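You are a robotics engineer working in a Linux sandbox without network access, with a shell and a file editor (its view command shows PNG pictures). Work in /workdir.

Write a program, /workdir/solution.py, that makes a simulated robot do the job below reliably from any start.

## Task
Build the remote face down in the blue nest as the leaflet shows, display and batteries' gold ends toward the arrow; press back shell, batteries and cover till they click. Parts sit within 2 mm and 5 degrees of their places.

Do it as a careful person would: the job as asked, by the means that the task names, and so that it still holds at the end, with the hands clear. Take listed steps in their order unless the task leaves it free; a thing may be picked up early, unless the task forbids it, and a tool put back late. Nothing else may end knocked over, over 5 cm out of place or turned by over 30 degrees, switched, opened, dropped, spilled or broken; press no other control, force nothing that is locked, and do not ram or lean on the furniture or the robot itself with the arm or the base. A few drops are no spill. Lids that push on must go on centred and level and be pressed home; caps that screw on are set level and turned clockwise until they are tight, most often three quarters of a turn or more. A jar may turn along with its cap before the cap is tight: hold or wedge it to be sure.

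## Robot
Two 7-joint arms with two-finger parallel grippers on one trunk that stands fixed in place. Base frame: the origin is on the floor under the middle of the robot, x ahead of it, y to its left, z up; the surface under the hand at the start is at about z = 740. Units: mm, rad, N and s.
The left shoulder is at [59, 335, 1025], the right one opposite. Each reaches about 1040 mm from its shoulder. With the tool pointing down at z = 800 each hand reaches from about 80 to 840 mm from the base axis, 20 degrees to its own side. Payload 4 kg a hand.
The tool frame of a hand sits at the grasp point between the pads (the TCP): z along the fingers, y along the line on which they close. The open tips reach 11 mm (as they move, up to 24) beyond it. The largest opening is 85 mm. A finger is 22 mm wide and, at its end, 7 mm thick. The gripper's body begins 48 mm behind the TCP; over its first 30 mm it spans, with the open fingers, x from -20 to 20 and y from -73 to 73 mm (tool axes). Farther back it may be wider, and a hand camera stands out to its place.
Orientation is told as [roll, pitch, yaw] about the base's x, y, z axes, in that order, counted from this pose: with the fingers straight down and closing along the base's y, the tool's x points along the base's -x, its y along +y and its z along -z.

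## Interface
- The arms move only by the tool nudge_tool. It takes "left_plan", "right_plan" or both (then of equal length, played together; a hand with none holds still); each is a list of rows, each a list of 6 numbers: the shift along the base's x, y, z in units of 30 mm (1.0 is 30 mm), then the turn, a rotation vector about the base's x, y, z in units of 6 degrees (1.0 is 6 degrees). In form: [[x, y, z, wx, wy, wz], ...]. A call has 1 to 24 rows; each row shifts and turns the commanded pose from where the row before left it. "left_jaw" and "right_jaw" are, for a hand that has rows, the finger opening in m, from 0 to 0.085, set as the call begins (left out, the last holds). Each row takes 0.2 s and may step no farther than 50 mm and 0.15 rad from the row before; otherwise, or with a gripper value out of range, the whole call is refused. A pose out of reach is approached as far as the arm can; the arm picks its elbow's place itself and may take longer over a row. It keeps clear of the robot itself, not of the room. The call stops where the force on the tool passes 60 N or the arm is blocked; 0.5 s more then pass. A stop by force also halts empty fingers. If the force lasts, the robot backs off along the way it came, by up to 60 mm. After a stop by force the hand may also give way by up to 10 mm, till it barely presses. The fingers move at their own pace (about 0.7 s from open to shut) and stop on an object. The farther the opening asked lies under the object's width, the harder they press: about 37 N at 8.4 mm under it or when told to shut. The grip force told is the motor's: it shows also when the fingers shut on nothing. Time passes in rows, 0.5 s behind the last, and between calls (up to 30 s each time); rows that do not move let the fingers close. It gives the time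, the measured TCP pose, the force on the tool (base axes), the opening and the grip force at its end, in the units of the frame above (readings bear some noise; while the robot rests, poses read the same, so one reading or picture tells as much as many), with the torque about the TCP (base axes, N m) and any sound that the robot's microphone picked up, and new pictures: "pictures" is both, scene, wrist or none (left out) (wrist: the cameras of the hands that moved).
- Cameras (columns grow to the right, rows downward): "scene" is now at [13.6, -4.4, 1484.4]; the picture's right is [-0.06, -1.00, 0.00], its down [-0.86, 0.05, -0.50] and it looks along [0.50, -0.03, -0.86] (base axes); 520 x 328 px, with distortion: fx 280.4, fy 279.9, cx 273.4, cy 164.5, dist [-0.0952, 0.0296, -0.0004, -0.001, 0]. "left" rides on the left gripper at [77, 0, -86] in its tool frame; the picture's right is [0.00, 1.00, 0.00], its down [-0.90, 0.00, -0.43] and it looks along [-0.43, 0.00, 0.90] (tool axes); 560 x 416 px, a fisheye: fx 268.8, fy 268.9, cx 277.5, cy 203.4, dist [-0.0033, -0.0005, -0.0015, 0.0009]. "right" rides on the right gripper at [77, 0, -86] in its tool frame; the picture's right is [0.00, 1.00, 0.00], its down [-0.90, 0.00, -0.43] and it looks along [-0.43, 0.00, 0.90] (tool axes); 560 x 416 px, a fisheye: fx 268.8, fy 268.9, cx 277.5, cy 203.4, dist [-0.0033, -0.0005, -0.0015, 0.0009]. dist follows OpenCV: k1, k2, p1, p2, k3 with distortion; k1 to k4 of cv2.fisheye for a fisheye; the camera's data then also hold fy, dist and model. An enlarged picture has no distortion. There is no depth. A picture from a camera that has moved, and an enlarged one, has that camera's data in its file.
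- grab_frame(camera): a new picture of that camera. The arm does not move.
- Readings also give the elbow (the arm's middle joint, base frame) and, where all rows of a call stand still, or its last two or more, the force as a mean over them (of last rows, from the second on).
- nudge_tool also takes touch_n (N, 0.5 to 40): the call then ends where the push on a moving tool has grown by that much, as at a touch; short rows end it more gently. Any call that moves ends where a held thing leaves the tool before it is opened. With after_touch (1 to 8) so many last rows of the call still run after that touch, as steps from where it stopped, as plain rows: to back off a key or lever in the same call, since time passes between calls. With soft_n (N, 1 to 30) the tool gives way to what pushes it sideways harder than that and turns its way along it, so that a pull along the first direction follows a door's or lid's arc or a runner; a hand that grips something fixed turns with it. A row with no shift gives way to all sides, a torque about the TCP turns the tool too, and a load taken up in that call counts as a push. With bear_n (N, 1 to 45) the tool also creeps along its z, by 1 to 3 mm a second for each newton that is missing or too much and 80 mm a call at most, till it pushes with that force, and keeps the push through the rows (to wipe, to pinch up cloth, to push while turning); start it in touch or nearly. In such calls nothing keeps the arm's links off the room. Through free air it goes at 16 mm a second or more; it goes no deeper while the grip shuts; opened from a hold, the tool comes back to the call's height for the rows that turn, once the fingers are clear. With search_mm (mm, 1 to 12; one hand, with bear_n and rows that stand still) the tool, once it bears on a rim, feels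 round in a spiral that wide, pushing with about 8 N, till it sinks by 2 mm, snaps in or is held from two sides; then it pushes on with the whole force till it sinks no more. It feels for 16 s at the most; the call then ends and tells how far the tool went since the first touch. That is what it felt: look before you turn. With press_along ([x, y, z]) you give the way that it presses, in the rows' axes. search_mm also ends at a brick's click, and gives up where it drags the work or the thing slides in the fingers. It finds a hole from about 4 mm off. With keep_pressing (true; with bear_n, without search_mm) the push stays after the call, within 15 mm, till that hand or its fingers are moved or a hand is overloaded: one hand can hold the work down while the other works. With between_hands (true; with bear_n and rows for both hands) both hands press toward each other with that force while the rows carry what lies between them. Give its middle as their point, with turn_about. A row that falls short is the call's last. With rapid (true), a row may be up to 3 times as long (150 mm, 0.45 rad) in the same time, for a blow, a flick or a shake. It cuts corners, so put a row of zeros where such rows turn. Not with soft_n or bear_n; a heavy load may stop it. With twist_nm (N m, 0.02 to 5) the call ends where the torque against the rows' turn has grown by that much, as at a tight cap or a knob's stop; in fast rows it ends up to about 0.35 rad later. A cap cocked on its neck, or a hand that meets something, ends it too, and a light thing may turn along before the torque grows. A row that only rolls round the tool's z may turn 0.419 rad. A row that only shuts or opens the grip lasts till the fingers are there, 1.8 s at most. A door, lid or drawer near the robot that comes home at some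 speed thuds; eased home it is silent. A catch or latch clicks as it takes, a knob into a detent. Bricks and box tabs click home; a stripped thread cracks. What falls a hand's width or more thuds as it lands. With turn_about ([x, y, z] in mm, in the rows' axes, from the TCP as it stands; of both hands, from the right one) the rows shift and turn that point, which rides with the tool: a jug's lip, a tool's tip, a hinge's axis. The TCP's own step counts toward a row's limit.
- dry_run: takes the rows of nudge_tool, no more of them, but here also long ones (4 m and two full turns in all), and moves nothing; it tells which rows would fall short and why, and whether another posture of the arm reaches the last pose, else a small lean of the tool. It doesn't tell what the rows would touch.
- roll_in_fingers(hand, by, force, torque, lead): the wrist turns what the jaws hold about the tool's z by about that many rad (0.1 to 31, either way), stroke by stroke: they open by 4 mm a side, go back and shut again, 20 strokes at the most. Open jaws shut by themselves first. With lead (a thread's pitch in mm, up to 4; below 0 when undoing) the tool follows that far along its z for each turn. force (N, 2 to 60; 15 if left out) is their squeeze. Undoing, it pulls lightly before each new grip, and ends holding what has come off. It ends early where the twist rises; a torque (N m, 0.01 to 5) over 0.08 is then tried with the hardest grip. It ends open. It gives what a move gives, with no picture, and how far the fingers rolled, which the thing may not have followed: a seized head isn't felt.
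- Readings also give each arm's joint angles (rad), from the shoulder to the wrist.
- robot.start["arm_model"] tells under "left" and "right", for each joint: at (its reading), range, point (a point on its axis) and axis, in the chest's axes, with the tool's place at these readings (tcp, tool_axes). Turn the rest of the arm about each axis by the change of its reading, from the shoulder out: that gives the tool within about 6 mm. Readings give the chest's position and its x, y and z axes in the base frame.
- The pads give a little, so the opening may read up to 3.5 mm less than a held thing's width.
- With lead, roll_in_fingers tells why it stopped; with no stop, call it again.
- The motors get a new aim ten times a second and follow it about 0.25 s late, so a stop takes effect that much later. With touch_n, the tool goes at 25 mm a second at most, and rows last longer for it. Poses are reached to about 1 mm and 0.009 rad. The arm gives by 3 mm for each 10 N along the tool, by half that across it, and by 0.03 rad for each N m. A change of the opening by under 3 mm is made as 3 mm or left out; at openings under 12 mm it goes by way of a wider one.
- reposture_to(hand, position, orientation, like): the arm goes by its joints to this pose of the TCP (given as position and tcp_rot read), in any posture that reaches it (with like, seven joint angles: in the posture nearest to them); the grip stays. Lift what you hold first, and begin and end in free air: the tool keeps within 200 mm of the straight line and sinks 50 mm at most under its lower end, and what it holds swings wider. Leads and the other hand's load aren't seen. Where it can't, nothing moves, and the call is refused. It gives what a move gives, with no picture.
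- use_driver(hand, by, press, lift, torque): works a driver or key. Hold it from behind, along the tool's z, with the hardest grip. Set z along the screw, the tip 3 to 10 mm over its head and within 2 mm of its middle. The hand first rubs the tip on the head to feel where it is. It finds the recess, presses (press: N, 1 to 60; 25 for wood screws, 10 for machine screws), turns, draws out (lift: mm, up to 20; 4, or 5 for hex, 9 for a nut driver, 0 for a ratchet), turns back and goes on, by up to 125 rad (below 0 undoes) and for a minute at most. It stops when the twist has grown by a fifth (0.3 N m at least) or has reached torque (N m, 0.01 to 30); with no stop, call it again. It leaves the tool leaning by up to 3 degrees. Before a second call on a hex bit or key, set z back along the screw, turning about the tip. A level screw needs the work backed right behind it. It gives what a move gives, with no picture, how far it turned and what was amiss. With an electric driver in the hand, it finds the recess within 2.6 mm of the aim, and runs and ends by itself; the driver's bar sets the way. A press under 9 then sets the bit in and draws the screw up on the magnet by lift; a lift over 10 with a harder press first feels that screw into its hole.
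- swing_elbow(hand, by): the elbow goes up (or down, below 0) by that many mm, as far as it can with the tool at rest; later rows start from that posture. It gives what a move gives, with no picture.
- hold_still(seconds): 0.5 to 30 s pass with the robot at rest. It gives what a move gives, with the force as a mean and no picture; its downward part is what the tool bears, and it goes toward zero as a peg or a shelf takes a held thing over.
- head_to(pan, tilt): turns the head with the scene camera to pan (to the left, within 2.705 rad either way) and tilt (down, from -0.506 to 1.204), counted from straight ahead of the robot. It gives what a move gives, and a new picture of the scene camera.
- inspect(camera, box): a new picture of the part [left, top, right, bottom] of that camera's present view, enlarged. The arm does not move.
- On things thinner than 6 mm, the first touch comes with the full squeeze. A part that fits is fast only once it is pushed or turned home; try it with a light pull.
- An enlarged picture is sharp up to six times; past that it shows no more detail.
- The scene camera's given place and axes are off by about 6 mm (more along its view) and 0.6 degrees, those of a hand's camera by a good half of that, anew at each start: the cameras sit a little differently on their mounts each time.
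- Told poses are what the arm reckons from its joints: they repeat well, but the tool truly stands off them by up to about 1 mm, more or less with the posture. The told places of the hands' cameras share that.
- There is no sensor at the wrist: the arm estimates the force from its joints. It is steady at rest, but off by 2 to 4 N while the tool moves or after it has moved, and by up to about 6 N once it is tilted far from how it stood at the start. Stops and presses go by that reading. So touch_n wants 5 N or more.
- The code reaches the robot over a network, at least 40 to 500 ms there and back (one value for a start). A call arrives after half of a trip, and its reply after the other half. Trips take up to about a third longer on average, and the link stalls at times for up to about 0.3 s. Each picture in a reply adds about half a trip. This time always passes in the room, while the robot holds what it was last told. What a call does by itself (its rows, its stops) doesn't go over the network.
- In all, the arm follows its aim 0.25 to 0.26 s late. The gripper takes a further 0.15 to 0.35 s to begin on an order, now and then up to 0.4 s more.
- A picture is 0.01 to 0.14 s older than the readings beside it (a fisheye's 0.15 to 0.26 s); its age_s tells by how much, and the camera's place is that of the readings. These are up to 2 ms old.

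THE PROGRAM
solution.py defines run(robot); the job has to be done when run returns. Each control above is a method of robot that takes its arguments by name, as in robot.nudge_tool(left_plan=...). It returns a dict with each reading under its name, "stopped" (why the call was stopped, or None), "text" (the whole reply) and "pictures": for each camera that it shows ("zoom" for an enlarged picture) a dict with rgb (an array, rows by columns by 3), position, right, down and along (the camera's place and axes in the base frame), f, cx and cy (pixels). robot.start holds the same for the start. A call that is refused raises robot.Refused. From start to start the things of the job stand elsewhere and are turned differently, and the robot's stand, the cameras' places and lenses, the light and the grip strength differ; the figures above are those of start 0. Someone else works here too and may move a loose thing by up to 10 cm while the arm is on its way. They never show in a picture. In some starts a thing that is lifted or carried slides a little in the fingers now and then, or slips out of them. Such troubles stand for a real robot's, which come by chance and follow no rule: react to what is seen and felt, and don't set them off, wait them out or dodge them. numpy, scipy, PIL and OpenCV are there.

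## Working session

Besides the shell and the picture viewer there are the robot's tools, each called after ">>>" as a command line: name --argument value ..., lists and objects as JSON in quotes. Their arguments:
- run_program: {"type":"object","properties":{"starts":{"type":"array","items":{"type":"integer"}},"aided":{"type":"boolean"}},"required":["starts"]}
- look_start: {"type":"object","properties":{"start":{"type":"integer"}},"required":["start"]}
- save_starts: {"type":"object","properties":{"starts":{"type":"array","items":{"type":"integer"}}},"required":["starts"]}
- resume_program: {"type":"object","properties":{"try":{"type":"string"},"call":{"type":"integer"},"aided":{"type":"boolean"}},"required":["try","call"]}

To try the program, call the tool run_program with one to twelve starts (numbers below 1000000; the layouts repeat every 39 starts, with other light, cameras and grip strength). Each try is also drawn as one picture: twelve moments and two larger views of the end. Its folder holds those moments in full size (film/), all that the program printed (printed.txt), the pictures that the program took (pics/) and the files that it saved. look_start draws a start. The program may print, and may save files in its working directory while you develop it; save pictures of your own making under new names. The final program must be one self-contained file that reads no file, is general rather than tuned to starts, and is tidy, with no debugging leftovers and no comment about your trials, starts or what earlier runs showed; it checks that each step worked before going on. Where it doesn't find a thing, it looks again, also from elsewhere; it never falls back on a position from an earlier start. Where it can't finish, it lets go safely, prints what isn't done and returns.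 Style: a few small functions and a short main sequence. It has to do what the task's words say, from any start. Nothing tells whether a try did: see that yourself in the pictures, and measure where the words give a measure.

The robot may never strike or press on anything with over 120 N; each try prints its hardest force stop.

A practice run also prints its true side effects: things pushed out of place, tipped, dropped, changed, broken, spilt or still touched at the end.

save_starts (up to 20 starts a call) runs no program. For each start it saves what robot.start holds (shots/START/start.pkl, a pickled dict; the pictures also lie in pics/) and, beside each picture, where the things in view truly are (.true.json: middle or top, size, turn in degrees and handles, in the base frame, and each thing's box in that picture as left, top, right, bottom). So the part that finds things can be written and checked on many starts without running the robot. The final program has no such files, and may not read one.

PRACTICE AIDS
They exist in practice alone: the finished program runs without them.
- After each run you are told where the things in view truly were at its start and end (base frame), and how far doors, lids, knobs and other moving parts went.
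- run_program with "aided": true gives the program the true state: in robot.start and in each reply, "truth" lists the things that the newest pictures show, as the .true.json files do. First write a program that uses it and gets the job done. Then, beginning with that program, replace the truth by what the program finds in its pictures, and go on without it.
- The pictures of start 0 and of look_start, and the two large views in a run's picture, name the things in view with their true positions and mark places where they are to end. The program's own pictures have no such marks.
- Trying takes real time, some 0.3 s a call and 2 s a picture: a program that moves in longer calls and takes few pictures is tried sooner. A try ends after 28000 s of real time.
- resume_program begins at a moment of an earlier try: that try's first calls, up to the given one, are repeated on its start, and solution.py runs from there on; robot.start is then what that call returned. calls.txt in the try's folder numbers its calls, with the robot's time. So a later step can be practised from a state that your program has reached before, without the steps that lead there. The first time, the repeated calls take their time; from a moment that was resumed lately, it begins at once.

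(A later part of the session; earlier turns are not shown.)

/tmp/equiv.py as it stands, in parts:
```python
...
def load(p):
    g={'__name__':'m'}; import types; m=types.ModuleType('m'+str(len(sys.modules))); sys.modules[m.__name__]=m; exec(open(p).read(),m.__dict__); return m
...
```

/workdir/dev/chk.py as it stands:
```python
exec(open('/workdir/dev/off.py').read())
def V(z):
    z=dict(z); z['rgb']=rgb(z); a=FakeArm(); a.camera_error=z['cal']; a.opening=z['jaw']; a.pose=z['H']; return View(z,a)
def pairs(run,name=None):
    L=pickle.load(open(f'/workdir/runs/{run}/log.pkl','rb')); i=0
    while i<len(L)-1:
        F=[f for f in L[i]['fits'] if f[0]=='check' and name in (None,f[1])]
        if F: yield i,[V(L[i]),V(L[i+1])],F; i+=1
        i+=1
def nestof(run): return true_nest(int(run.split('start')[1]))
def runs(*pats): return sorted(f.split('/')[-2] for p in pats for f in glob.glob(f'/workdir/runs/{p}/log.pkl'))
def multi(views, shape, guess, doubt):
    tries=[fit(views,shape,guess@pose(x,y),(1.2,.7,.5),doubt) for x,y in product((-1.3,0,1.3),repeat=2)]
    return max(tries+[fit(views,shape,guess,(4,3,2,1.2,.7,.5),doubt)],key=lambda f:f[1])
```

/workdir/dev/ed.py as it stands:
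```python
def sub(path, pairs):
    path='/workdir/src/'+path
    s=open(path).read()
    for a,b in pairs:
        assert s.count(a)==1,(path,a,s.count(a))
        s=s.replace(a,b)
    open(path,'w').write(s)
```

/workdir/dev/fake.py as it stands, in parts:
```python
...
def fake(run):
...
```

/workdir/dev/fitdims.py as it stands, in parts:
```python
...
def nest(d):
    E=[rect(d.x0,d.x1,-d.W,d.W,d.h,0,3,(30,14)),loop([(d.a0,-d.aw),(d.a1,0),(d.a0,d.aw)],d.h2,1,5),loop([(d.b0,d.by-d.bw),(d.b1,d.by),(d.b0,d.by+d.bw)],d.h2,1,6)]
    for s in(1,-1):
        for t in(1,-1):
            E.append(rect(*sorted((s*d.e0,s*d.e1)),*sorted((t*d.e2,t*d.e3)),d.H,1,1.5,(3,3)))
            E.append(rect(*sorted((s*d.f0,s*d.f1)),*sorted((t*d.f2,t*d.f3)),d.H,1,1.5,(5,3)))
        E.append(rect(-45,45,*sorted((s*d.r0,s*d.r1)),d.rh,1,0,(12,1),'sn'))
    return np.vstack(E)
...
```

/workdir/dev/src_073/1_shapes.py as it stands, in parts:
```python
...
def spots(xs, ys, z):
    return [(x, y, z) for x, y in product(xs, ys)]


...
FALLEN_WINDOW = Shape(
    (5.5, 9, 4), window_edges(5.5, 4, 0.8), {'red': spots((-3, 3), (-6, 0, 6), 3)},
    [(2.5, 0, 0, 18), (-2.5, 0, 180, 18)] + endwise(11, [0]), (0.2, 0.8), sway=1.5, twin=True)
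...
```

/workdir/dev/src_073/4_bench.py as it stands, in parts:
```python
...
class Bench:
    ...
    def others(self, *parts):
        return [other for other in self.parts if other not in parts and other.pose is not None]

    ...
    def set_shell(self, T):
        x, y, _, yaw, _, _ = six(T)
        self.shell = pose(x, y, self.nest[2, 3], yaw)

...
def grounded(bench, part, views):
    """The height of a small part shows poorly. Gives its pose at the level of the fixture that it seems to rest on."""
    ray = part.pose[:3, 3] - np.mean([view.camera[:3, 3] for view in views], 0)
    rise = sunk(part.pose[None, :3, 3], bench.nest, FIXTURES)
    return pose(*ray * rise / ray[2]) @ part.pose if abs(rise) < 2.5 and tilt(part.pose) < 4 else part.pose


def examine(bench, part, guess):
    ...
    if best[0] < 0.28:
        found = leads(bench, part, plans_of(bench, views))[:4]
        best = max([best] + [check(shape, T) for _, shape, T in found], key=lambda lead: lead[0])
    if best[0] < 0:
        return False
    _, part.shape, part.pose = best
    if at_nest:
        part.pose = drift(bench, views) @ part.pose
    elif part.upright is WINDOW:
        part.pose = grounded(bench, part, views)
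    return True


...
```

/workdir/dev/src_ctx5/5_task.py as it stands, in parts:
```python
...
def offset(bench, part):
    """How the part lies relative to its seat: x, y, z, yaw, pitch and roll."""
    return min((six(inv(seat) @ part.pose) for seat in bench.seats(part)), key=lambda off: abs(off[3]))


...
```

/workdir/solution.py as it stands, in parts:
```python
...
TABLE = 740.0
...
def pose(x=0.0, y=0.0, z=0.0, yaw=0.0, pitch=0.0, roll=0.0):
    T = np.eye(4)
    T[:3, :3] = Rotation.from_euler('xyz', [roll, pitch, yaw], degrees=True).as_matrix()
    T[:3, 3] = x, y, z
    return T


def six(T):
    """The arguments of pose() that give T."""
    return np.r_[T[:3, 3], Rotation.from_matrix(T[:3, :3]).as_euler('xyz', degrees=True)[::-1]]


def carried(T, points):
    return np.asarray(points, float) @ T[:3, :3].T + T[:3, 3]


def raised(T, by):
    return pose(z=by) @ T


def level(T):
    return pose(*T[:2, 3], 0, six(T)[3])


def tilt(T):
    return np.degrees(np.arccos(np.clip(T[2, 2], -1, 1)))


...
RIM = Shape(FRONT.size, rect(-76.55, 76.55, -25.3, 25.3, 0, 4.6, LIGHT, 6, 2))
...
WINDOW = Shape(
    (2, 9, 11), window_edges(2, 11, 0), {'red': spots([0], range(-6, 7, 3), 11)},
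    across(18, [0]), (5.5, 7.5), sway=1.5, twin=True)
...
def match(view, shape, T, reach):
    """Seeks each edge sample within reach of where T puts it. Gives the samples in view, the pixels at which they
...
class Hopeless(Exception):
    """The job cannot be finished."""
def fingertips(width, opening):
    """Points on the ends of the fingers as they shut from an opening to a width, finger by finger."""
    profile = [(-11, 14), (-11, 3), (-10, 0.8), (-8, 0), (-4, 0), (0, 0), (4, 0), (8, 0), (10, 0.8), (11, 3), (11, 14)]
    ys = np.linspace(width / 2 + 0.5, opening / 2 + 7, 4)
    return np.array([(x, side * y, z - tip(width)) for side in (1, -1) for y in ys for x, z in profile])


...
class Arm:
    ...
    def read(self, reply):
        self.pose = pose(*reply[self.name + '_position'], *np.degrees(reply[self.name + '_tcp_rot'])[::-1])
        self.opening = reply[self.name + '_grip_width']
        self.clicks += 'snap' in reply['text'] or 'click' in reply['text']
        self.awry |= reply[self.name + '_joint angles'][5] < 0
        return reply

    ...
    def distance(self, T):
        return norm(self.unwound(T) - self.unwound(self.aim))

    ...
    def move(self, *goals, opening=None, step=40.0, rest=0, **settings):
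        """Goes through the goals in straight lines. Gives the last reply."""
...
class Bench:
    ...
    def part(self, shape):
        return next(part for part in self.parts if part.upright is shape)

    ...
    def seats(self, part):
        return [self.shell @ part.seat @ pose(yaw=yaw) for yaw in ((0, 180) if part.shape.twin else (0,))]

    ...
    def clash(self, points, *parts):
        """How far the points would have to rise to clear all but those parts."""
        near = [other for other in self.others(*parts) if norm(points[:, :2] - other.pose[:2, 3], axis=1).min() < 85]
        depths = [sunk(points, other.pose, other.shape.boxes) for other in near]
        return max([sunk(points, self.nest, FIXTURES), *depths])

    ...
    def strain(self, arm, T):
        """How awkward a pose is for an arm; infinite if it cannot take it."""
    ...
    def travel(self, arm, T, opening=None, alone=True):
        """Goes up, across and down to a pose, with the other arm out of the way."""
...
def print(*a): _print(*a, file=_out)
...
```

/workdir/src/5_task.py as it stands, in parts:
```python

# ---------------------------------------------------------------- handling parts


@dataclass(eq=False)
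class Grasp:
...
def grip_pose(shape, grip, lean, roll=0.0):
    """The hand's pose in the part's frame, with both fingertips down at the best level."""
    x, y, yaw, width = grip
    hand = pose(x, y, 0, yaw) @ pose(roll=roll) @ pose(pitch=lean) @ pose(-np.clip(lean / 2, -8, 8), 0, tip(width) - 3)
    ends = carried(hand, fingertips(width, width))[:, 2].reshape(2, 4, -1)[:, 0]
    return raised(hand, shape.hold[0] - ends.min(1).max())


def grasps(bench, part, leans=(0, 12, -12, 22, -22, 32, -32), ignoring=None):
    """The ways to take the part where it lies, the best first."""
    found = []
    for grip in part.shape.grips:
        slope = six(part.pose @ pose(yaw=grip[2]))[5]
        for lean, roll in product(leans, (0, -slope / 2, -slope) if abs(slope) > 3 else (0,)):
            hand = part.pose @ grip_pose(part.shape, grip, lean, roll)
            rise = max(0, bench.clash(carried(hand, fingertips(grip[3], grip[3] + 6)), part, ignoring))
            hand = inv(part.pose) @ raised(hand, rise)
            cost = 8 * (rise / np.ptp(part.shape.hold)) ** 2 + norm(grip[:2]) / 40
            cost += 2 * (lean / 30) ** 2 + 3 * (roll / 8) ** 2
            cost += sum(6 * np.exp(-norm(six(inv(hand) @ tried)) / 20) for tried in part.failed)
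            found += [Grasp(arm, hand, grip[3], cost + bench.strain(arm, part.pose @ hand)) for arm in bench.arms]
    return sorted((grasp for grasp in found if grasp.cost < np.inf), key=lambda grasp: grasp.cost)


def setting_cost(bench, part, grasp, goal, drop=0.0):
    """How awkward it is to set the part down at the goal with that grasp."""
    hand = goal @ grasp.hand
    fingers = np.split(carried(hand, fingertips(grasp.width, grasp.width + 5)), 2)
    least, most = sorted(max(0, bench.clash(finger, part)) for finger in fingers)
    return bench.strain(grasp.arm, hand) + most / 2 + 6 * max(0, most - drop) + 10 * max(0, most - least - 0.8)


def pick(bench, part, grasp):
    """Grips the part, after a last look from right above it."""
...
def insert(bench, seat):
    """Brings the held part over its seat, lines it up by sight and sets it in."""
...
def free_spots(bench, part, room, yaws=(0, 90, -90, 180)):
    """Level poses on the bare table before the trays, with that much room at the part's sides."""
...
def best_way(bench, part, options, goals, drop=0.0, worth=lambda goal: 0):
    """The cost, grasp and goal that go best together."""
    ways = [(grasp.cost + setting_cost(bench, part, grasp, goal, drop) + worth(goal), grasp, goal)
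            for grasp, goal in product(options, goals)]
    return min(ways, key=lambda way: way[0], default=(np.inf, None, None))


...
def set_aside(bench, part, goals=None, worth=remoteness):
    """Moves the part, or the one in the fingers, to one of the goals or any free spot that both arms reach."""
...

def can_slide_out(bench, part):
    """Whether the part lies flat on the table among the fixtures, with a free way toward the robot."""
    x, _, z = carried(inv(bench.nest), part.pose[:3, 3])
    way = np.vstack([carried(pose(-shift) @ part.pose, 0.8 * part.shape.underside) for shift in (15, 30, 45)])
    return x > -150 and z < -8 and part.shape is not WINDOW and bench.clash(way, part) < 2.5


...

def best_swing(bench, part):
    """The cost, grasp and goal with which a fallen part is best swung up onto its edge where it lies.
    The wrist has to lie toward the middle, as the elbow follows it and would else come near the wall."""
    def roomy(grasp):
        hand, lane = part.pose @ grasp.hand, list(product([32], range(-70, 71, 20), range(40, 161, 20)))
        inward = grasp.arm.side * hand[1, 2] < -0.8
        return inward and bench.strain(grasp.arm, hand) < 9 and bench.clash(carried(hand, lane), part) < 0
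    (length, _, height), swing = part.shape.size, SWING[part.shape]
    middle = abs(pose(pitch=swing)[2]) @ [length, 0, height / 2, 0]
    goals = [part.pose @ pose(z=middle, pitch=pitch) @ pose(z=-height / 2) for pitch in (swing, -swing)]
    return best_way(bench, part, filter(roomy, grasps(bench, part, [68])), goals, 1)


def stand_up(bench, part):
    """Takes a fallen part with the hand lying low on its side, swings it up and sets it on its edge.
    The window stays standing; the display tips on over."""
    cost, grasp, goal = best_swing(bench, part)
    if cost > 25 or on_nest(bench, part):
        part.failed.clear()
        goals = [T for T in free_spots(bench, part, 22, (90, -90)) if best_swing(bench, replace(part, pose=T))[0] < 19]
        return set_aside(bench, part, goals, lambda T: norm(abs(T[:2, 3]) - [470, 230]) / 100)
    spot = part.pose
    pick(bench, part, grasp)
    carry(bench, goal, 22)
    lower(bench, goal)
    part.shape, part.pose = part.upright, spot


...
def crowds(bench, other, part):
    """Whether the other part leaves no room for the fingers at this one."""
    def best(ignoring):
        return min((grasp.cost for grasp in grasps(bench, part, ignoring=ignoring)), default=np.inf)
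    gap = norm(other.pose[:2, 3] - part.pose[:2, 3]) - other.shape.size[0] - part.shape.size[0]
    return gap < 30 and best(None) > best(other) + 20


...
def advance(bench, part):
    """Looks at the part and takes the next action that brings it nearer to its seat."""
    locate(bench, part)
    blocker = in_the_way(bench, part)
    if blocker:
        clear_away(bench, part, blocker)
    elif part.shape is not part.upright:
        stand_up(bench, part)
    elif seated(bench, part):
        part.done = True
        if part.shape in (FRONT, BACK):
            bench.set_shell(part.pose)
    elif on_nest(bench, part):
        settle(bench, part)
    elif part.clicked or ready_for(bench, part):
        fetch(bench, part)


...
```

```bash
cd /workdir && grep -B4 -A7 -E "^ *slide " runs/0[3-7]*/dbg.txt | grep -E "slide |=>" | grep -B1 -A1 -E "slide (battery|display|keypad|circuit|first|second|front|infra)" | cut -c1-190 | head -70; cat dev/fake.py; cat dev/t_swing.py | head -30
```

```text
runs/054_start16/dbg.txt:  slide front shell 
runs/054_start16/dbg.txt-      => display DISPLAY [43.2  0.3  1.1 -2.   1.   0.1] off [-2.3  0.3  0.4 -2.   1.   0.1]
runs/055_start16/dbg.txt:  slide front shell 
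runs/055_start16/dbg.txt-      => display DISPLAY [43.2  0.3  1.1 -2.   1.   0.1] off [-2.3  0.3  0.4 -2.   1.   0.1]
runs/055_start16/dbg.txt:  slide front shell 
runs/055_start16/dbg.txt-      => display DISPLAY [43.2  0.3  1.1 -2.   1.   0.1] off [-2.3  0.3  0.4 -2.   1.   0.1]
runs/055_start16/dbg.txt:  slide front shell 
runs/055_start16/dbg.txt-      => display DISPLAY [43.2  0.3  1.1 -2.   1.   0.1] off [-2.3  0.3  0.4 -2.   1.   0.1]
runs/056_start16/dbg.txt:  slide front shell 
runs/056_start16/dbg.txt-      => display DISPLAY [43.2  0.3  1.1 -2.   1.   0.1] off [-2.3  0.3  0.4 -2.   1.   0.1]
runs/058_start89/dbg.txt-      => display DISPLAY [-23.4  75.2 -10.2 128.6   1.6  -6.4] 
runs/058_start89/dbg.txt:slide display 
runs/059_start108/dbg.txt-      => display DISPLAY [43.6  1.5  1.7 -0.4 -0.3  0. ] off [-1.6  1.1  1.  -0.4 -0.3  0. ]
runs/059_start108/dbg.txt:slide display 
runs/059_start54/dbg.txt-      => display DISPLAY [44.8  1.7  1.1 -0.9 -1.1  2.1] off [-0.3  1.8  0.4 -0.9 -1.1  2.1]
runs/059_start54/dbg.txt:slide display 
runs/059_start58/dbg.txt-      => keypad KEYPAD [-15.2  -0.2   1.3  -0.1  -0.6  -0.5] off [-1.8 -0.   2.2 -0.1 -0.6 -0.5]
runs/059_start58/dbg.txt:slide keypad 
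runs/059_start58/dbg.txt-      => keypad KEYPAD [-13.9  -0.4   1.8  -0.2  -0.3  -2. ] off [-1.5 -0.2  2.7 -0.1 -0.3 -2. ]
runs/059_start58/dbg.txt:slide keypad 
runs/059_start58/dbg.txt-      => keypad KEYPAD [-14.5  -0.    1.   -0.1  -0.7  -1.4] off [-1.8 -0.1  1.9 -0.1 -0.7 -1.4]
runs/059_start58/dbg.txt:slide keypad 
runs/059_start59/dbg.txt-      => keypad KEYPAD [-13.5   0.8   1.2   1.9  -1.1  -0.1] off [-0.6  0.9  2.1  1.9 -1.1 -0.1]
runs/059_start59/dbg.txt:slide keypad 
runs/060_start133/dbg.txt-      => display DISPLAY [43.2  1.6  2.2  2.7 -0.1  0.3] off [-1.9  1.4  1.5  2.4 -0.1  0.3]
runs/060_start133/dbg.txt:slide display 
runs/060_start133/dbg.txt-      => display DISPLAY [44.   1.   2.4  0.6 -0.4  0.1] off [-1.8  0.9  1.7  0.5 -0.4  0.1]
runs/060_start133/dbg.txt:slide display 
runs/064_start167/dbg.txt-      => display DISPLAY [44.2  0.7  1.2 -1.4  1.6  0.1] off [-1.1  0.3  0.5 -1.6  1.6  0.1]
runs/064_start167/dbg.txt:slide display 
runs/064_start170/dbg.txt-      => display DISPLAY [44.9  1.3  2.2  0.2 -0.3  1.7] off [-0.8  0.7  1.5  0.2 -0.3  1.7]
runs/064_start170/dbg.txt:slide display 
runs/064_start172/dbg.txt-      => front shell FRONT [-131.5   50.9  -12.6  -90.    -0.2   -0.8] 
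runs/064_start172/dbg.txt:slide front shell 
runs/064_start172/dbg.txt-      => front shell FRONT [-172.1   50.7  -12.5  -90.2    0.2   -0.2] 
runs/064_start172/dbg.txt-      => display DISPLAY [44.8  0.6  1.6 -1.3  1.1  0.3] off [-0.8  0.2  0.9 -1.3  1.1  0.3]
runs/064_start172/dbg.txt:slide display 
runs/064_start179/dbg.txt-      => front shell FRONT [-148.1    1.1  -12.4   84.6   -0.6    1.6] 
runs/064_start179/dbg.txt:slide front shell 
runs/064_start179/dbg.txt-      => front shell FRONT [-188.1    2.1  -12.1   85.1   -0.     0.3] 
runs/065_start219/dbg.txt-      => display DISPLAY [43.9 -0.4  1.3 -0.   0.8  0.4] off [-1.1 -0.2  0.6  0.1  0.8  0.4]
runs/065_start219/dbg.txt:slide display 
runs/065_start220/dbg.txt-      => display DISPLAY [45.7 -0.4  1.5 -0.2  0.3 -5.4] off [-0.  -0.2  0.8 -0.3  0.3 -5.4]
runs/065_start220/dbg.txt:slide display 
runs/065_start222/dbg.txt-      => display DISPLAY [45.   1.6  1.4 -1.  -0.4  2.4] off [-0.2  1.8  0.7 -1.  -0.4  2.4]
runs/065_start222/dbg.txt:slide display 
runs/065_start224/dbg.txt-      => display DISPLAY [44.9  2.2  1.9  1.8 -0.7  2.1] off [-0.5  1.9  1.2  1.8 -0.7  2.1]
runs/065_start224/dbg.txt:slide display 
runs/068_start225/dbg.txt-      => display DISPLAY [45.4  1.2  1.4  2.  -0.7  1.5] off [-0.2  0.8  0.7  2.  -0.7  1.5]
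runs/068_start225/dbg.txt:slide display 
runs/068_start225/dbg.txt-      => display DISPLAY [45.3  1.2  1.3  1.3 -0.6  2. ] off [-0.6  0.8  0.6  1.3 -0.6  2. ]
runs/068_start225/dbg.txt:slide display 
runs/068_start227/dbg.txt:  slide back shell 
--
runs/068_start228/dbg.txt-      => display DISPLAY [45.  -1.7  1.8 -0.1 -0.1 -2.2] off [-0.3 -1.9  1.1 -0.2 -0.1 -2.2]
runs/068_start228/dbg.txt:slide display 
runs/068_start228/dbg.txt-      => keypad KEYPAD [-15.3   1.    2.2   0.3  -1.1   0.2] off [-2.3  0.5  3.1  0.1 -1.1  0.2]
runs/068_start228/dbg.txt:slide keypad 
runs/068_start228/dbg.txt-      => keypad KEYPAD [-14.9   0.5   2.    0.4  -0.3   1.6] off [-2.4  0.7  2.9  0.3 -0.3  1.6]
runs/068_start228/dbg.txt:slide keypad 
runs/068_start231/dbg.txt-      => display DISPLAY [44.4 -0.3  0.8  1.2 -0.7 -0.1] off [-0.8 -0.   0.1  1.2 -0.7 -0.1]
runs/068_start231/dbg.txt:slide display 
runs/074_start235/dbg.txt-      => display DISPLAY [43.6 -0.5  0.9  0.2  0.1  0.3] off [-1.7 -0.4  0.2  0.2  0.1  0.3]
runs/074_start235/dbg.txt:slide display 
runs/075_start239/dbg.txt-      => display DISPLAY [44.6  1.4  1.8 -0.3  0.4  2.4] off [-0.4  1.7  1.1 -0.3  0.4  2.4]
runs/075_start239/dbg.txt:slide display 
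"""fake(RUN) -> a Bench as after take_stock, from the debug log"""
exec(open('/workdir/dev/chk.py').read())
import re
def fake(run):
    txt=open(f'/workdir/runs/{run}/dbg.txt').read()
    nums=lambda s:[float(x) for x in s.split()]
    class R: start=None
    R.start={'pictures':{'left':None,'right':None},'text':''}
    for h,s in (('left',1),('right',-1)): R.start.update({h+'_position':[370,280*s,1020],h+'_tcp_rot':[0,0,.3*s],h+'_grip_width':85,h+'_joint angles':[0,0,0,0,0,1,0]})
    b=Bench(R)
    m=re.search(r'^nest \[(.*?)\] leaflet \[(.*?)\]',txt,re.M); b.nest=b.shell=pose(*nums(m[1])); b.leaflet=b.nest@pose(*nums(m[2]))
    for p in b.parts:
        m=re.search(r'^    '+p.name+r' (\w+) \[(.*?)\]',txt,re.M)
        if m: p.shape=globals()[m[1]]; p.pose=b.nest@pose(*nums(m[2]))
    return b
def at_end(run):
    b=fake(run); s=pickle.load(open(f'/workdir/runs/{run}/state.pkl','rb'))
    b.nest=b.shell=s['nest']; b.leaflet=s['leaflet']
    for p,(n,T) in zip(b.parts,s['parts']): p.shape,p.pose=globals()[n],T
    return b
exec(open('/workdir/dev/fake.py').read())
import glob,time,os
np.set_printoptions(suppress=True,linewidth=200)
seen=set(); rows=[]
for d in sorted(glob.glob('/workdir/runs/0[3-6]*_start*'),reverse=True):
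    run=os.path.basename(d); lay=int(run.split('start')[1])%39
    if lay in seen: continue
    try: b=fake(run)
    except Exception as e: continue
    if any(p.pose is None for p in b.parts): continue
    seen.add(lay); rows.append((b.nest[1,3],lay,b))
rows.sort(key=lambda r:r[0])
for y,lay,b in rows[::2]:
    for p in b.parts[:3]: p.pose=b.seats(p)[0]; p.done=True
    w=b.parts[3]; w.shape=FALLEN_WINDOW
    res=[]
    for T in free_spots(b,w,22,(90,-90)):
        c,g,goal=best_swing(b,replace(w,pose=T))
        if c<25:
            H=T@g.hand; a=g.arm
            wall=lambda T: round(615-a.side*(a.elbow(T)[1]-b.nest[1,3]))
            res.append((round(float(c),1),a.name[0],int(T[0,3]),int(T[1,3]),wall(H),wall(cruising(H)),round(a.bend(H)),round(a.twist(H)[1]),round(float(norm(abs(T[:2,3])-[470,230])))))
    ok=[r for r in res if r[0]<19]
    print(lay,six(b.nest)[:2].round(),len(ok),'chosen',min(ok,key=lambda r:r[-1],default=None),'best',min(res,default=None))
```

```bash
cd /workdir && python - <<'E'
exec(open('dev/ed.py').read())
s=open('src/5_task.py').read()
a=s.index('def can_slide_out'); b=s.index('def best_swing')
new='''def fingers_on(bench, part, x=0):
    """The handiest arm, and its pose with the shut fingertips on top of the part at that x."""
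    point = carried(part.pose, [[x, 0, 0]])
    top = raised(pose(*point[0]), bench.clash(point))
    ways = [(arm, top @ grip_pose(RIM, (0, 0, six(part.pose)[3] + yaw, 0), lean))
            for arm, yaw, lean in product(bench.arms, (0, 180), LEANS)]
    return min(ways, key=lambda way: bench.strain(*way) + way[0].distance(way[1]) / 800
               + 10 * max(0, bench.clash(carried(way[1], fingertips(0, 0)), part) - 0.5))


def reach_to_press(bench, part, x=0):
    arm, hand = fingers_on(bench, part, x)
    bench.travel(arm, raised(hand, 25), 0)
    arm.move(raised(hand, 5), step=10, rest=2)
    return arm, hand


def press(bench, part):
    arm, hand = reach_to_press(bench, part)
    clicks = arm.clicks
    arm.move(raised(hand, -38), step=2, touch_n=36)
    arm.move(raised(hand, 15), step=6)
    part.clicked |= arm.clicks > clicks
    part.pose = raised(part.pose, -part.proud) if part.clicked else part.pose


def slide(bench, part, goal, x=0):
    """Slides a part to the goal under the fingertips, which bear on it at that x. As the arm gives, it aims beyond."""
    arm, hand = reach_to_press(bench, part, x)
    arm.move(raised(hand, -8), step=2, touch_n=7)
    pressing, way = raised(arm.aim, -2.5), (goal - part.pose)[:2, 3]
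    beyond = pose(*way / (norm(way) + 0.3)) @ level(goal)
    arm.move(pressing, beyond @ inv(level(part.pose)) @ pressing, step=0.7, rest=2, touch_n=20)
    arm.move(raised(arm.aim, 20), step=4)
    part.pose = goal


def way_out(bench, part):
    """If the part lies flat and too tight among other things to be gripped: the nearest free pose to slide it to."""
    limit = 8 if part.pose[2, 3] < TABLE + 3 or len(part.failed) > 1 else 25
    if part.shape is WINDOW or tilt(part.pose) > 12 or grip_cost(bench, part) < limit:
        return None
    fingers = carried(fingers_on(bench, part)[1], fingertips(0, 0))
    body = np.vstack([carried(part.pose, 0.8 * part.shape.underside) + [0, 0, 1.5], fingers])
    for length, bearing in product((15, 30, 50, 80, 120), range(0, 360, 45)):
        way = np.outer(range(5, length + 1, 5), -pose(yaw=bearing)[:3, 0])
        moved = replace(part, pose=pose(*way[-1]) @ part.pose, failed=[])
        if bench.clash(np.vstack(way[:, None] + body), part) < 1 and grip_cost(bench, moved, part) < 3:
            return moved.pose


def fetch(bench, part):
    """Takes the part to its seat; or, if no grasp suits both places, to a spot from where one will."""
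    options = grasps(bench, part)
    if norm(bench.offset(part, part.pose)[:3]) < 5 and not any(grasp.cost < 8 + 8 * part.coaxed for grasp in options):
        part.coaxed += 1
        return slide(bench, part, part.pose @ inv(pose(*bench.offset(part, part.pose))))
    cost, grasp, goal = best_way(bench, part, options, [raised(seat, part.proud) for seat in bench.seats(part)],
                                 part.drop, lambda goal: part.shape.twin * abs(six(inv(part.pose) @ goal)[3]) / 90)
    if not options or cost > options[0].cost + 12:
        return set_aside(bench, part)
    pick(bench, part, grasp)
    insert(bench, raised(goal, -part.proud))


'''
s=s[:a]+new+s[b:]
open('src/5_task.py','w').write(s)
sub('5_task.py',[
("def grasps(bench, part, leans=(0, 12, -12, 22, -22, 32, -32), ignoring=None):","def grasps(bench, part, leans=LEANS, ignoring=None):"),
("# ---------------------------------------------------------------- handling parts\n","# ---------------------------------------------------------------- handling parts\n\nLEANS = 0, 12, -12, 22, -22, 32, -32\n"),
("cost += sum(6 * np.exp(-norm(six(inv(hand) @ tried)) / 20) for tried in part.failed)","cost += sum(6 * np.exp(-norm((hand - tried) * [40, 40, 40, 1]) / 20) for tried in part.failed)"),
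("def setting_cost(",'''def grip_cost(bench, part, ignoring=None):
    return min((grasp.cost for grasp in grasps(bench, part, ignoring=ignoring)), default=np.inf)


def setting_cost('''),
("""    def best(ignoring):
        return min((grasp.cost for grasp in grasps(bench, part, ignoring=ignoring)), default=np.inf)
    gap""","    gap"),
("best(None) > best(other) + 20","grip_cost(bench, part) > grip_cost(bench, part, other) + 20"),
("""        part.failed.clear()
        goals = [T for T in free_spots(bench, part, 22, (90, -90)) if best_swing(bench, replace(part, pose=T))[0] < 19]
        return set_aside(bench, part, goals, lambda T: norm(abs(T[:2, 3]) - [470, 230]) / 100)
""","""        goals = [T for T in free_spots(bench, part, 22, (90, -90))
                 if best_swing(bench, replace(part, pose=T, failed=[]))[0] < 19]
        set_aside(bench, part, goals, lambda T: norm(abs(T[:2, 3]) - [470, 230]) / 100)
        return part.failed.clear()
"""),
("""    elif part.shape is not part.upright:
        stand_up(bench, part)
    elif seated""","""    elif norm(bench.offset(part, part.pose)[:2]) > 12 and (goal := way_out(bench, part)) is not None:
        slide(bench, part, goal)
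        part.failed.clear()
    elif part.shape is not part.upright:
        stand_up(bench, part)
    elif seated"""),
])
E
./build.sh; awk 'length>120' solution.py; cat dev/chk.py | head -20
cat > dev/t_out.py <<'E'
exec(open('/workdir/dev/fake.py').read())
import glob,time,os
np.set_printoptions(suppress=True,linewidth=200)
# every logged sighting of a loose part: would it be slid now?
n=0
for d in sorted(glob.glob('/workdir/runs/0[5-7]*_start*')):
    run=os.path.basename(d)
    try: b=fake(run)
    except Exception as e: continue
    if any(p.pose is None for p in b.parts): continue
    L=open(d+'/dbg.txt').read().split('\n'); seen=set()
    for i,l in enumerate(L):
        m=re.match(r'\s+=> ([a-z ]+) ([A-Z_]+) \[(.*?)\]',l)
        if not m: continue
        p=next(p for p in b.parts if p.name==m[1]); p.shape=globals()[m[2]]; p.pose=b.nest@pose(*map(float,m[3].split()))
        nxt=L[i+1].strip()
        if not re.match('(pick|slide|stand_up|set_aside) '+p.name,nxt) or norm(b.offset(p,p.pose)[:2])<=12: continue
        key=(p.name,*np.round(p.pose[:2,3]/5))
        if key in seen: continue
        seen.add(key); n+=1
        c=grip_cost(b,p)
        if c>5 or nxt.startswith('slide'):
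            t=time.time(); g=way_out(b,p)
            print(run,p.name,m[2],np.array(m[3].split(),float),'cost %.1f'%c,'->',None if g is None else (g-p.pose)[:2,3].round(),'| was:',nxt[:14],'%.1fs'%(time.time()-t))
print(n)
E
python dev/t_out.py
```

```text
1662 solution.py
exec(open('/workdir/dev/off.py').read())
def V(z):
    z=dict(z); z['rgb']=rgb(z); a=FakeArm(); a.camera_error=z['cal']; a.opening=z['jaw']; a.pose=z['H']; return View(z,a)
def pairs(run,name=None):
    L=pickle.load(open(f'/workdir/runs/{run}/log.pkl','rb')); i=0
    while i<len(L)-1:
        F=[f for f in L[i]['fits'] if f[0]=='check' and name in (None,f[1])]
        if F: yield i,[V(L[i]),V(L[i+1])],F; i+=1
        i+=1
def nestof(run): return true_nest(int(run.split('start')[1]))
def runs(*pats): return sorted(f.split('/')[-2] for p in pats for f in glob.glob(f'/workdir/runs/{p}/log.pkl'))
def multi(views, shape, guess, doubt):
    tries=[fit(views,shape,guess@pose(x,y),(1.2,.7,.5),doubt) for x,y in product((-1.3,0,1.3),repeat=2)]
    return max(tries+[fit(views,shape,guess,(4,3,2,1.2,.7,.5),doubt)],key=lambda f:f[1])
052_start0 front shell FRONT [-111.5  -69.7  -11.4   -4.4    0.5   -0.7] cost 11.5 -> None | was: pick front she 0.4s
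052_start0 display DISPLAY [-36.2 -16.6   2.7 149.    2.7   2.5] cost 8.6 -> None | was: set_aside disp 0.1s
052_start14 front shell FRONT [-233.5  176.9  -13.2  106.8   -0.2   -0.7] cost 17.6 -> None | was: pick front she 5.3s
052_start14 display DISPLAY [-123.2   16.6  -12.6  125.2    0.1   -0.8] cost 118.4 -> None | was: set_aside disp 0.2s
052_start16 front shell FRONT [-121.    51.1  -11.4  -90.     0.1    2.3] cost 41.5 -> None | was: pick front she 0.3s
052_start7 display DISPLAY [-31.4  16.9   2.   93.5  -1.7  -0.4] cost 7.1 -> None | was: set_aside disp 0.1s
057_start110 display DISPLAY [-81.2  72.6 -11.8 -97.7  -0.1   0.1] cost 73.0 -> None | was: pick display ( 0.2s
057_start86 infrared window WINDOW [102.4  -1.3 -12.3   0.9   0.3   0.7] cost 6.5 -> None | was: set_aside infr 0.0s
057_start86 infrared window WINDOW [103.3  -1.4 -11.6   0.6  -2.5   0.4] cost 5.4 -> None | was: set_aside infr 0.0s
057_start86 infrared window WINDOW [ 103.4   -3.3  -16.5 -179.7    2.7    1. ] cost 8.2 -> None | was: set_aside infr 0.0s
058_start124 infrared window WINDOW [  66.4 -299.6   -8.9   30.6   -0.1   -0.7] cost 9.8 -> None | was: pick infrared  0.0s
058_start125 circuit board BOARD [-116.7 -102.9  -11.7  -89.9    0.4    0. ] cost 225.6 -> None | was: pick circuit b 0.3s
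058_start89 display DISPLAY [-23.4  75.2 -10.2 128.6   1.6  -6.4] cost 7.9 -> None | was: slide display 0.2s
058_start89 battery cover COVER [45.3 -0.2 15.4  0.1  2.5 -1.8] cost 76.8 -> None | was: pick battery c 0.3s
059_start56 front shell FRONT [ 95.9 131.3  -6.2 -84.5  -0.1 -13.6] cost 10.0 -> None | was: set_aside fron 0.0s
060_start131 front shell FRONT [-233.1  176.7  -12.7  106.6   -0.1   -0.6] cost 6.9 -> None | was: pick front she 0.2s
060_start163 infrared window WINDOW [  66.1 -299.6   -8.1   32.1   -0.9   -0.6] cost 17.5 -> None | was: pick infrared  0.0s
064_start170 display UPTURNED_DISPLAY [-126.4   30.   -12.3   14.7    0.8    0. ] cost 604.0 -> None | was: stand_up displ 0.1s
064_start170 display UPTURNED_DISPLAY [-199.6   65.   -12.1   89.6    1.    -2. ] cost 392.4 -> None | was: stand_up displ 0.1s
064_start170 display UPTURNED_DISPLAY [-163.3   30.1  -12.3   89.6    0.4   -0.1] cost 591.7 -> None | was: stand_up displ 0.1s
064_start179 front shell FRONT [-148.1    1.1  -12.4   84.6   -0.6    1.6] cost 4.9 -> None | was: slide front sh 0.2s
064_start188 display DISPLAY [-28.6  75.6 -10.3 -94.3  -0.    3. ] cost 31.9 -> None | was: set_aside disp 0.2s
064_start203 display DISPLAY [-38.7 -75.9 -10.4  64.2   3.1  -2.1] cost 6.6 -> None | was: pick display ( 0.1s
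065_start221 front shell FRONT [-230.    86.4  -11.9   52.7    0.1   -2. ] cost 8.2 -> None | was: pick front she 4.1s
068_start225 front shell FRONT [-102.2  119.3   -5.6  140.7   -0.1  -16.7] cost 18.4 -> None | was: set_aside fron 0.0s
075_start241 display DISPLAY [-162.8  -24.8  -11.9    2.1   -0.4    0.2] cost 233.3 -> None | was: pick display ( 0.2s
075_start241 infrared window WINDOW [  66.  -299.8   -8.    30.8   -0.6    0.7] cost 13.1 -> None | was: pick infrared  0.0s
075_start241 infrared window FALLEN_WINDOW [  35.  -288.5   -8.    97.3    0.4   -0.6] cost 484.9 -> [-15.   0.] | was: stand_up infra 0.1s
075_start245 display DISPLAY [ -31.4   74.9  -10.1 -174.8    1.8   -0.8] cost 9.4 -> [-15.   0.] | was: pick display ( 0.3s
501
```

```bash
cd /workdir && sed -i 's/limit = 8 if part.pose/limit = 6 if part.pose/' src/5_task.py && ./build.sh && python - <<'E'
s=open('dev/t_out.py').read()
s=s.replace("""        if not m: continue
""","""        k=re.match(r'\\s*pick ([a-z ]+) \\(',l)
        if k and not any('missed' in x for x in L[i:i+7]): next(p for p in b.parts if p.name==k[1]).pose=None
        if not m: continue
""")
open('dev/t_out.py','w').write(s)
E
python dev/t_out.py
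```

```text
1662 solution.py
052_start0 front shell FRONT [-111.5  -69.7  -11.4   -4.4    0.5   -0.7] cost 11.5 -> None | was: pick front she 0.5s
052_start0 display DISPLAY [-36.2 -16.6   2.7 149.    2.7   2.5] cost 8.6 -> None | was: set_aside disp 0.1s
052_start14 front shell FRONT [-233.5  176.9  -13.2  106.8   -0.2   -0.7] cost 17.6 -> None | was: pick front she 5.6s
052_start16 front shell FRONT [-121.    51.1  -11.4  -90.     0.1    2.3] cost 41.5 -> None | was: pick front she 0.3s
052_start7 display DISPLAY [-31.4  16.9   2.   93.5  -1.7  -0.4] cost 7.1 -> None | was: set_aside disp 0.1s
057_start86 infrared window WINDOW [102.4  -1.3 -12.3   0.9   0.3   0.7] cost 6.5 -> None | was: set_aside infr 0.0s
057_start86 infrared window WINDOW [103.3  -1.4 -11.6   0.6  -2.5   0.4] cost 5.4 -> None | was: set_aside infr 0.0s
057_start86 infrared window WINDOW [ 103.4   -3.3  -16.5 -179.7    2.7    1. ] cost 8.2 -> None | was: set_aside infr 0.0s
058_start124 infrared window WINDOW [  66.4 -299.6   -8.9   30.6   -0.1   -0.7] cost 9.8 -> None | was: pick infrared  0.0s
058_start89 display DISPLAY [-23.4  75.2 -10.2 128.6   1.6  -6.4] cost 7.9 -> [-80.   0.] | was: slide display 1.2s
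058_start89 battery cover COVER [45.3 -0.2 15.4  0.1  2.5 -1.8] cost 76.8 -> None | was: pick battery c 0.3s
059_start56 front shell FRONT [ 95.9 131.3  -6.2 -84.5  -0.1 -13.6] cost 10.0 -> None | was: set_aside fron 0.0s
060_start131 front shell FRONT [-233.1  176.7  -12.7  106.6   -0.1   -0.6] cost 6.9 -> None | was: pick front she 5.7s
060_start163 infrared window WINDOW [  66.1 -299.6   -8.1   32.1   -0.9   -0.6] cost 17.5 -> None | was: pick infrared  0.0s
064_start179 front shell FRONT [-148.1    1.1  -12.4   84.6   -0.6    1.6] cost 4.9 -> None | was: slide front sh 0.2s
065_start221 front shell FRONT [-230.    86.4  -11.9   52.7    0.1   -2. ] cost 8.2 -> None | was: pick front she 5.2s
068_start225 front shell FRONT [-102.2  119.3   -5.6  140.7   -0.1  -16.7] cost 18.4 -> None | was: set_aside fron 0.0s
075_start241 infrared window WINDOW [  66.  -299.8   -8.    30.8   -0.6    0.7] cost 13.1 -> None | was: pick infrared  0.0s
075_start241 infrared window FALLEN_WINDOW [  35.  -288.5   -8.    97.3    0.4   -0.6] cost 484.9 -> [-15.   0.] | was: stand_up infra 0.1s
075_start245 display DISPLAY [ -31.4   74.9  -10.1 -174.8    1.8   -0.8] cost 9.4 -> [-15.   0.] | was: pick display ( 0.3s
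501
```

```bash
cd /workdir && cat > dev/t_out2.py <<'E'
exec(open('/workdir/dev/fake.py').read())
np.set_printoptions(suppress=True,linewidth=200)
for run,T in (('052_start16',(-121,51.1,-12.4,-90,0.1,2.3)),('052_start0',(-111.5,-69.7,-11.4,-4.4,.5,-.7)),('064_start172',(-131.5,50.9,-12.6,-90,-.2,-.8)),('060_start131',(-233.1,176.7,-12.7,106.6,0,0))):
    b=fake(run); p=b.parts[0]; p.pose=b.nest@pose(*T); b.parts[1].pose=None
    g=way_out(b,p); print(run,grip_cost(b,p),None if g is None else (g-p.pose)[:2,3].round(),[(q.name,six(inv(b.nest)@q.pose)[:2].round()) for q in b.others(p) if norm(q.pose[:2,3]-p.pose[:2,3])<170])
# sweep: fallen window anywhere on the right half
rng=np.random.default_rng(0)
for run in ('075_start241','075_start239','074_start232'):
    b=fake(run)
    for p in b.parts[:3]: p.pose=b.seats(p)[0]; p.done=True
    w=b.parts[3]; w.shape=FALLEN_WINDOW; n=0; ok=0; out=0; bad=[]
    while n<150:
        T=b.nest@pose(rng.uniform(-80,105),rng.uniform(-330,45),0,rng.uniform(0,180))
        pts=np.array(spots(np.linspace(-4.5,4.5,4),np.linspace(-8,8,6),0))
        hs=[b.clash(carried(T,q[None]),w) for q in pts]
        if np.ptp(hs)>0.5: continue
        w.pose=raised(T,hs[0]); n+=1; c=grip_cost(b,w)
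        lim=6 if w.pose[2,3]<TABLE+3 else 25
        if c<lim: ok+=1
        elif way_out(b,w) is not None: out+=1
        else: bad.append((six(inv(b.nest)@w.pose)[:4].round(),round(c)))
    print(run,'grip',ok,'slide',out,'stuck',len(bad)); [print('   ',*x) for x in bad]
E
time python dev/t_out2.py
```

```text
052_start16 27.532241733063437 None [('keypad', array([-24., -22.]))]
052_start0 -0.008303337326994462 None [('keypad', array([-209.,   27.])), ('back shell', array([  -0., -140.])), ('second battery', array([ -47., -216.]))]
064_start172 6.185475456967974 None [('keypad', array([-24., -23.]))]
060_start131 1.7131466491847773 None [('keypad', array([-163.,   43.]))]
075_start241 grip 143 slide 7 stuck 0
075_start239 grip 140 slide 10 stuck 0
074_start232 grip 133 slide 17 stuck 0
real	0m31.823s
user	0m31.868s
sys	0m0.122s
```

```bash
cd /workdir && grep -n -A4 "^def level\|^def tilt" src/1_shapes.py; python - <<'E'
exec(open('dev/ed.py').read())
sub('4_bench.py',[
('''"""The height of a small part shows poorly. Gives its pose at the level of the fixture that it seems to rest on."""''',
 '''"""Heights show poorly. Gives the part's pose flat on the table or fixture that it seems to rest on."""'''),
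("return pose(*ray * rise / ray[2]) @ part.pose if abs(rise)","return pose(*ray * rise / ray[2]) @ level(part.pose) if abs(rise)"),
("    elif part.upright is WINDOW:\n","    elif part.upright is WINDOW or part.pose[2, 3] < TABLE:\n")])
E
awk '$2>1405 && $2<1450' runs/075_start241/calls.txt | tr '\n' ';'
cat > dev/e_241.py <<'E'
RUN='075_start241'
def SETUP(b):
    st = pickle.load(open(f'/workdir/runs/{RUN}/state.pkl', 'rb'))
    for p, (n, T) in zip(b.parts, st['parts']):
        p.shape, p.pose = globals()[n], T
    for p in b.parts[:3]: p.done = True
    b.set_shell(b.parts[0].pose)
_advance = advance
def advance(bench, part):
    if part is bench.parts[4]: raise Hopeless('enough')
    _advance(bench, part)
E
./build.sh debug; cat dev/resume.py dev/e_241.py >> solution.py
```

```text
45:def level(T):
46-    return pose(*T[:2, 3], 0, six(T)[3])
47-
48-
49:def tilt(T):
50-    return np.degrees(np.arccos(np.clip(T[2, 2], -1, 1)))
51-
52-
53-def tip(opening):
351 1407.1 s nudge_tool;352 1409.3 s nudge_tool;353 1410.4 s nudge_tool;354 1411.7 s nudge_tool;355 1412.9 s nudge_tool;356 1417.8 s nudge_tool;357 1417.8 s inspect;358 1419.8 s nudge_tool;359 1419.8 s inspect;360 1424.6 s nudge_tool;361 1424.7 s inspect;362 1426.7 s nudge_tool;363 1426.7 s inspect;364 1430.2 s nudge_tool;365 1430.2 s inspect;366 1432.2 s nudge_tool;367 1432.3 s inspect;368 1436.5 s nudge_tool;369 1443.4 s nudge_tool;370 1445.5 s nudge_tool;371 1445.6 s inspect;372 1447.0 s nudge_tool;373 1449.1 s nudge_tool;1759 solution.py
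```

```bash
cd /workdir && python - <<'E'
exec(open('dev/ed.py').read())
sub('4_bench.py',[
("    return pose(*ray * rise / ray[2]) @ level(part.pose) if abs(rise) < 2.5 and tilt(part.pose) < 4 else part.pose\n",
 "    flat = pose(*part.pose[:3, 3] + ray * rise / ray[2], six(part.pose)[3])\n    return flat if abs(rise) < 2.5 and tilt(part.pose) < 4 else part.pose\n")])
E
./build.sh debug; cat dev/resume.py dev/e_241.py >> solution.py
```

```text
1760 solution.py
```

>>> resume_program --try "075_start241" --call 367

```text
start 241: the program ran to its end; ended at 1835 s after 199 calls; force stops 0; side effects: none; picture: runs/076_start241/film.png
truly, at the start (base frame, mm): front shell middle [657.0, 246.0, 756.0], turned 174.0 degrees; rubber keypad middle [639.0, -13.0, 747.0], turned -95.0 degrees; display middle [675.0, 275.0, 754.0], turned -90.0 degrees; circuit board middle [688.0, 465.0, 746.0], turned 60.0 degrees; infrared window middle [691.0, -239.0, 749.0], turned -60.0 degrees; back shell middle [410.0, -185.0, 749.0], turned 173.0 degrees; small battery middle [577.0, -156.0, 757.0], turned -90.0 degrees; small battery middle [577.0, -231.0, 757.0], turned -90.0 degrees; battery cover middle [460.0, 72.0, 743.0], turned 9.0 degrees; leaflet middle [884.0, -67.0, 873.0], turned -103.0 degrees
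truly, at the end (base frame, mm): front shell middle [625.0, 61.0, 756.0], turned -90.0 degrees; rubber keypad middle [612.0, 61.0, 754.0], turned -90.0 degrees; display middle [670.0, 61.0, 755.0], turned -90.0 degrees; circuit board middle [688.0, 465.0, 746.0], turned 60.0 degrees; infrared window middle [460.0, -245.0, 742.0], turned -90.0 degrees; back shell middle [410.0, -185.0, 749.0], turned 173.0 degrees; small battery middle [577.0, -156.0, 757.0], turned -90.0 degrees; small battery middle [577.0, -231.0, 757.0], turned -90.0 degrees; battery cover middle [460.0, -35.0, 743.0], turned -90.0 degrees
Not in place: infrared window, circuit board, back shell, fi
```

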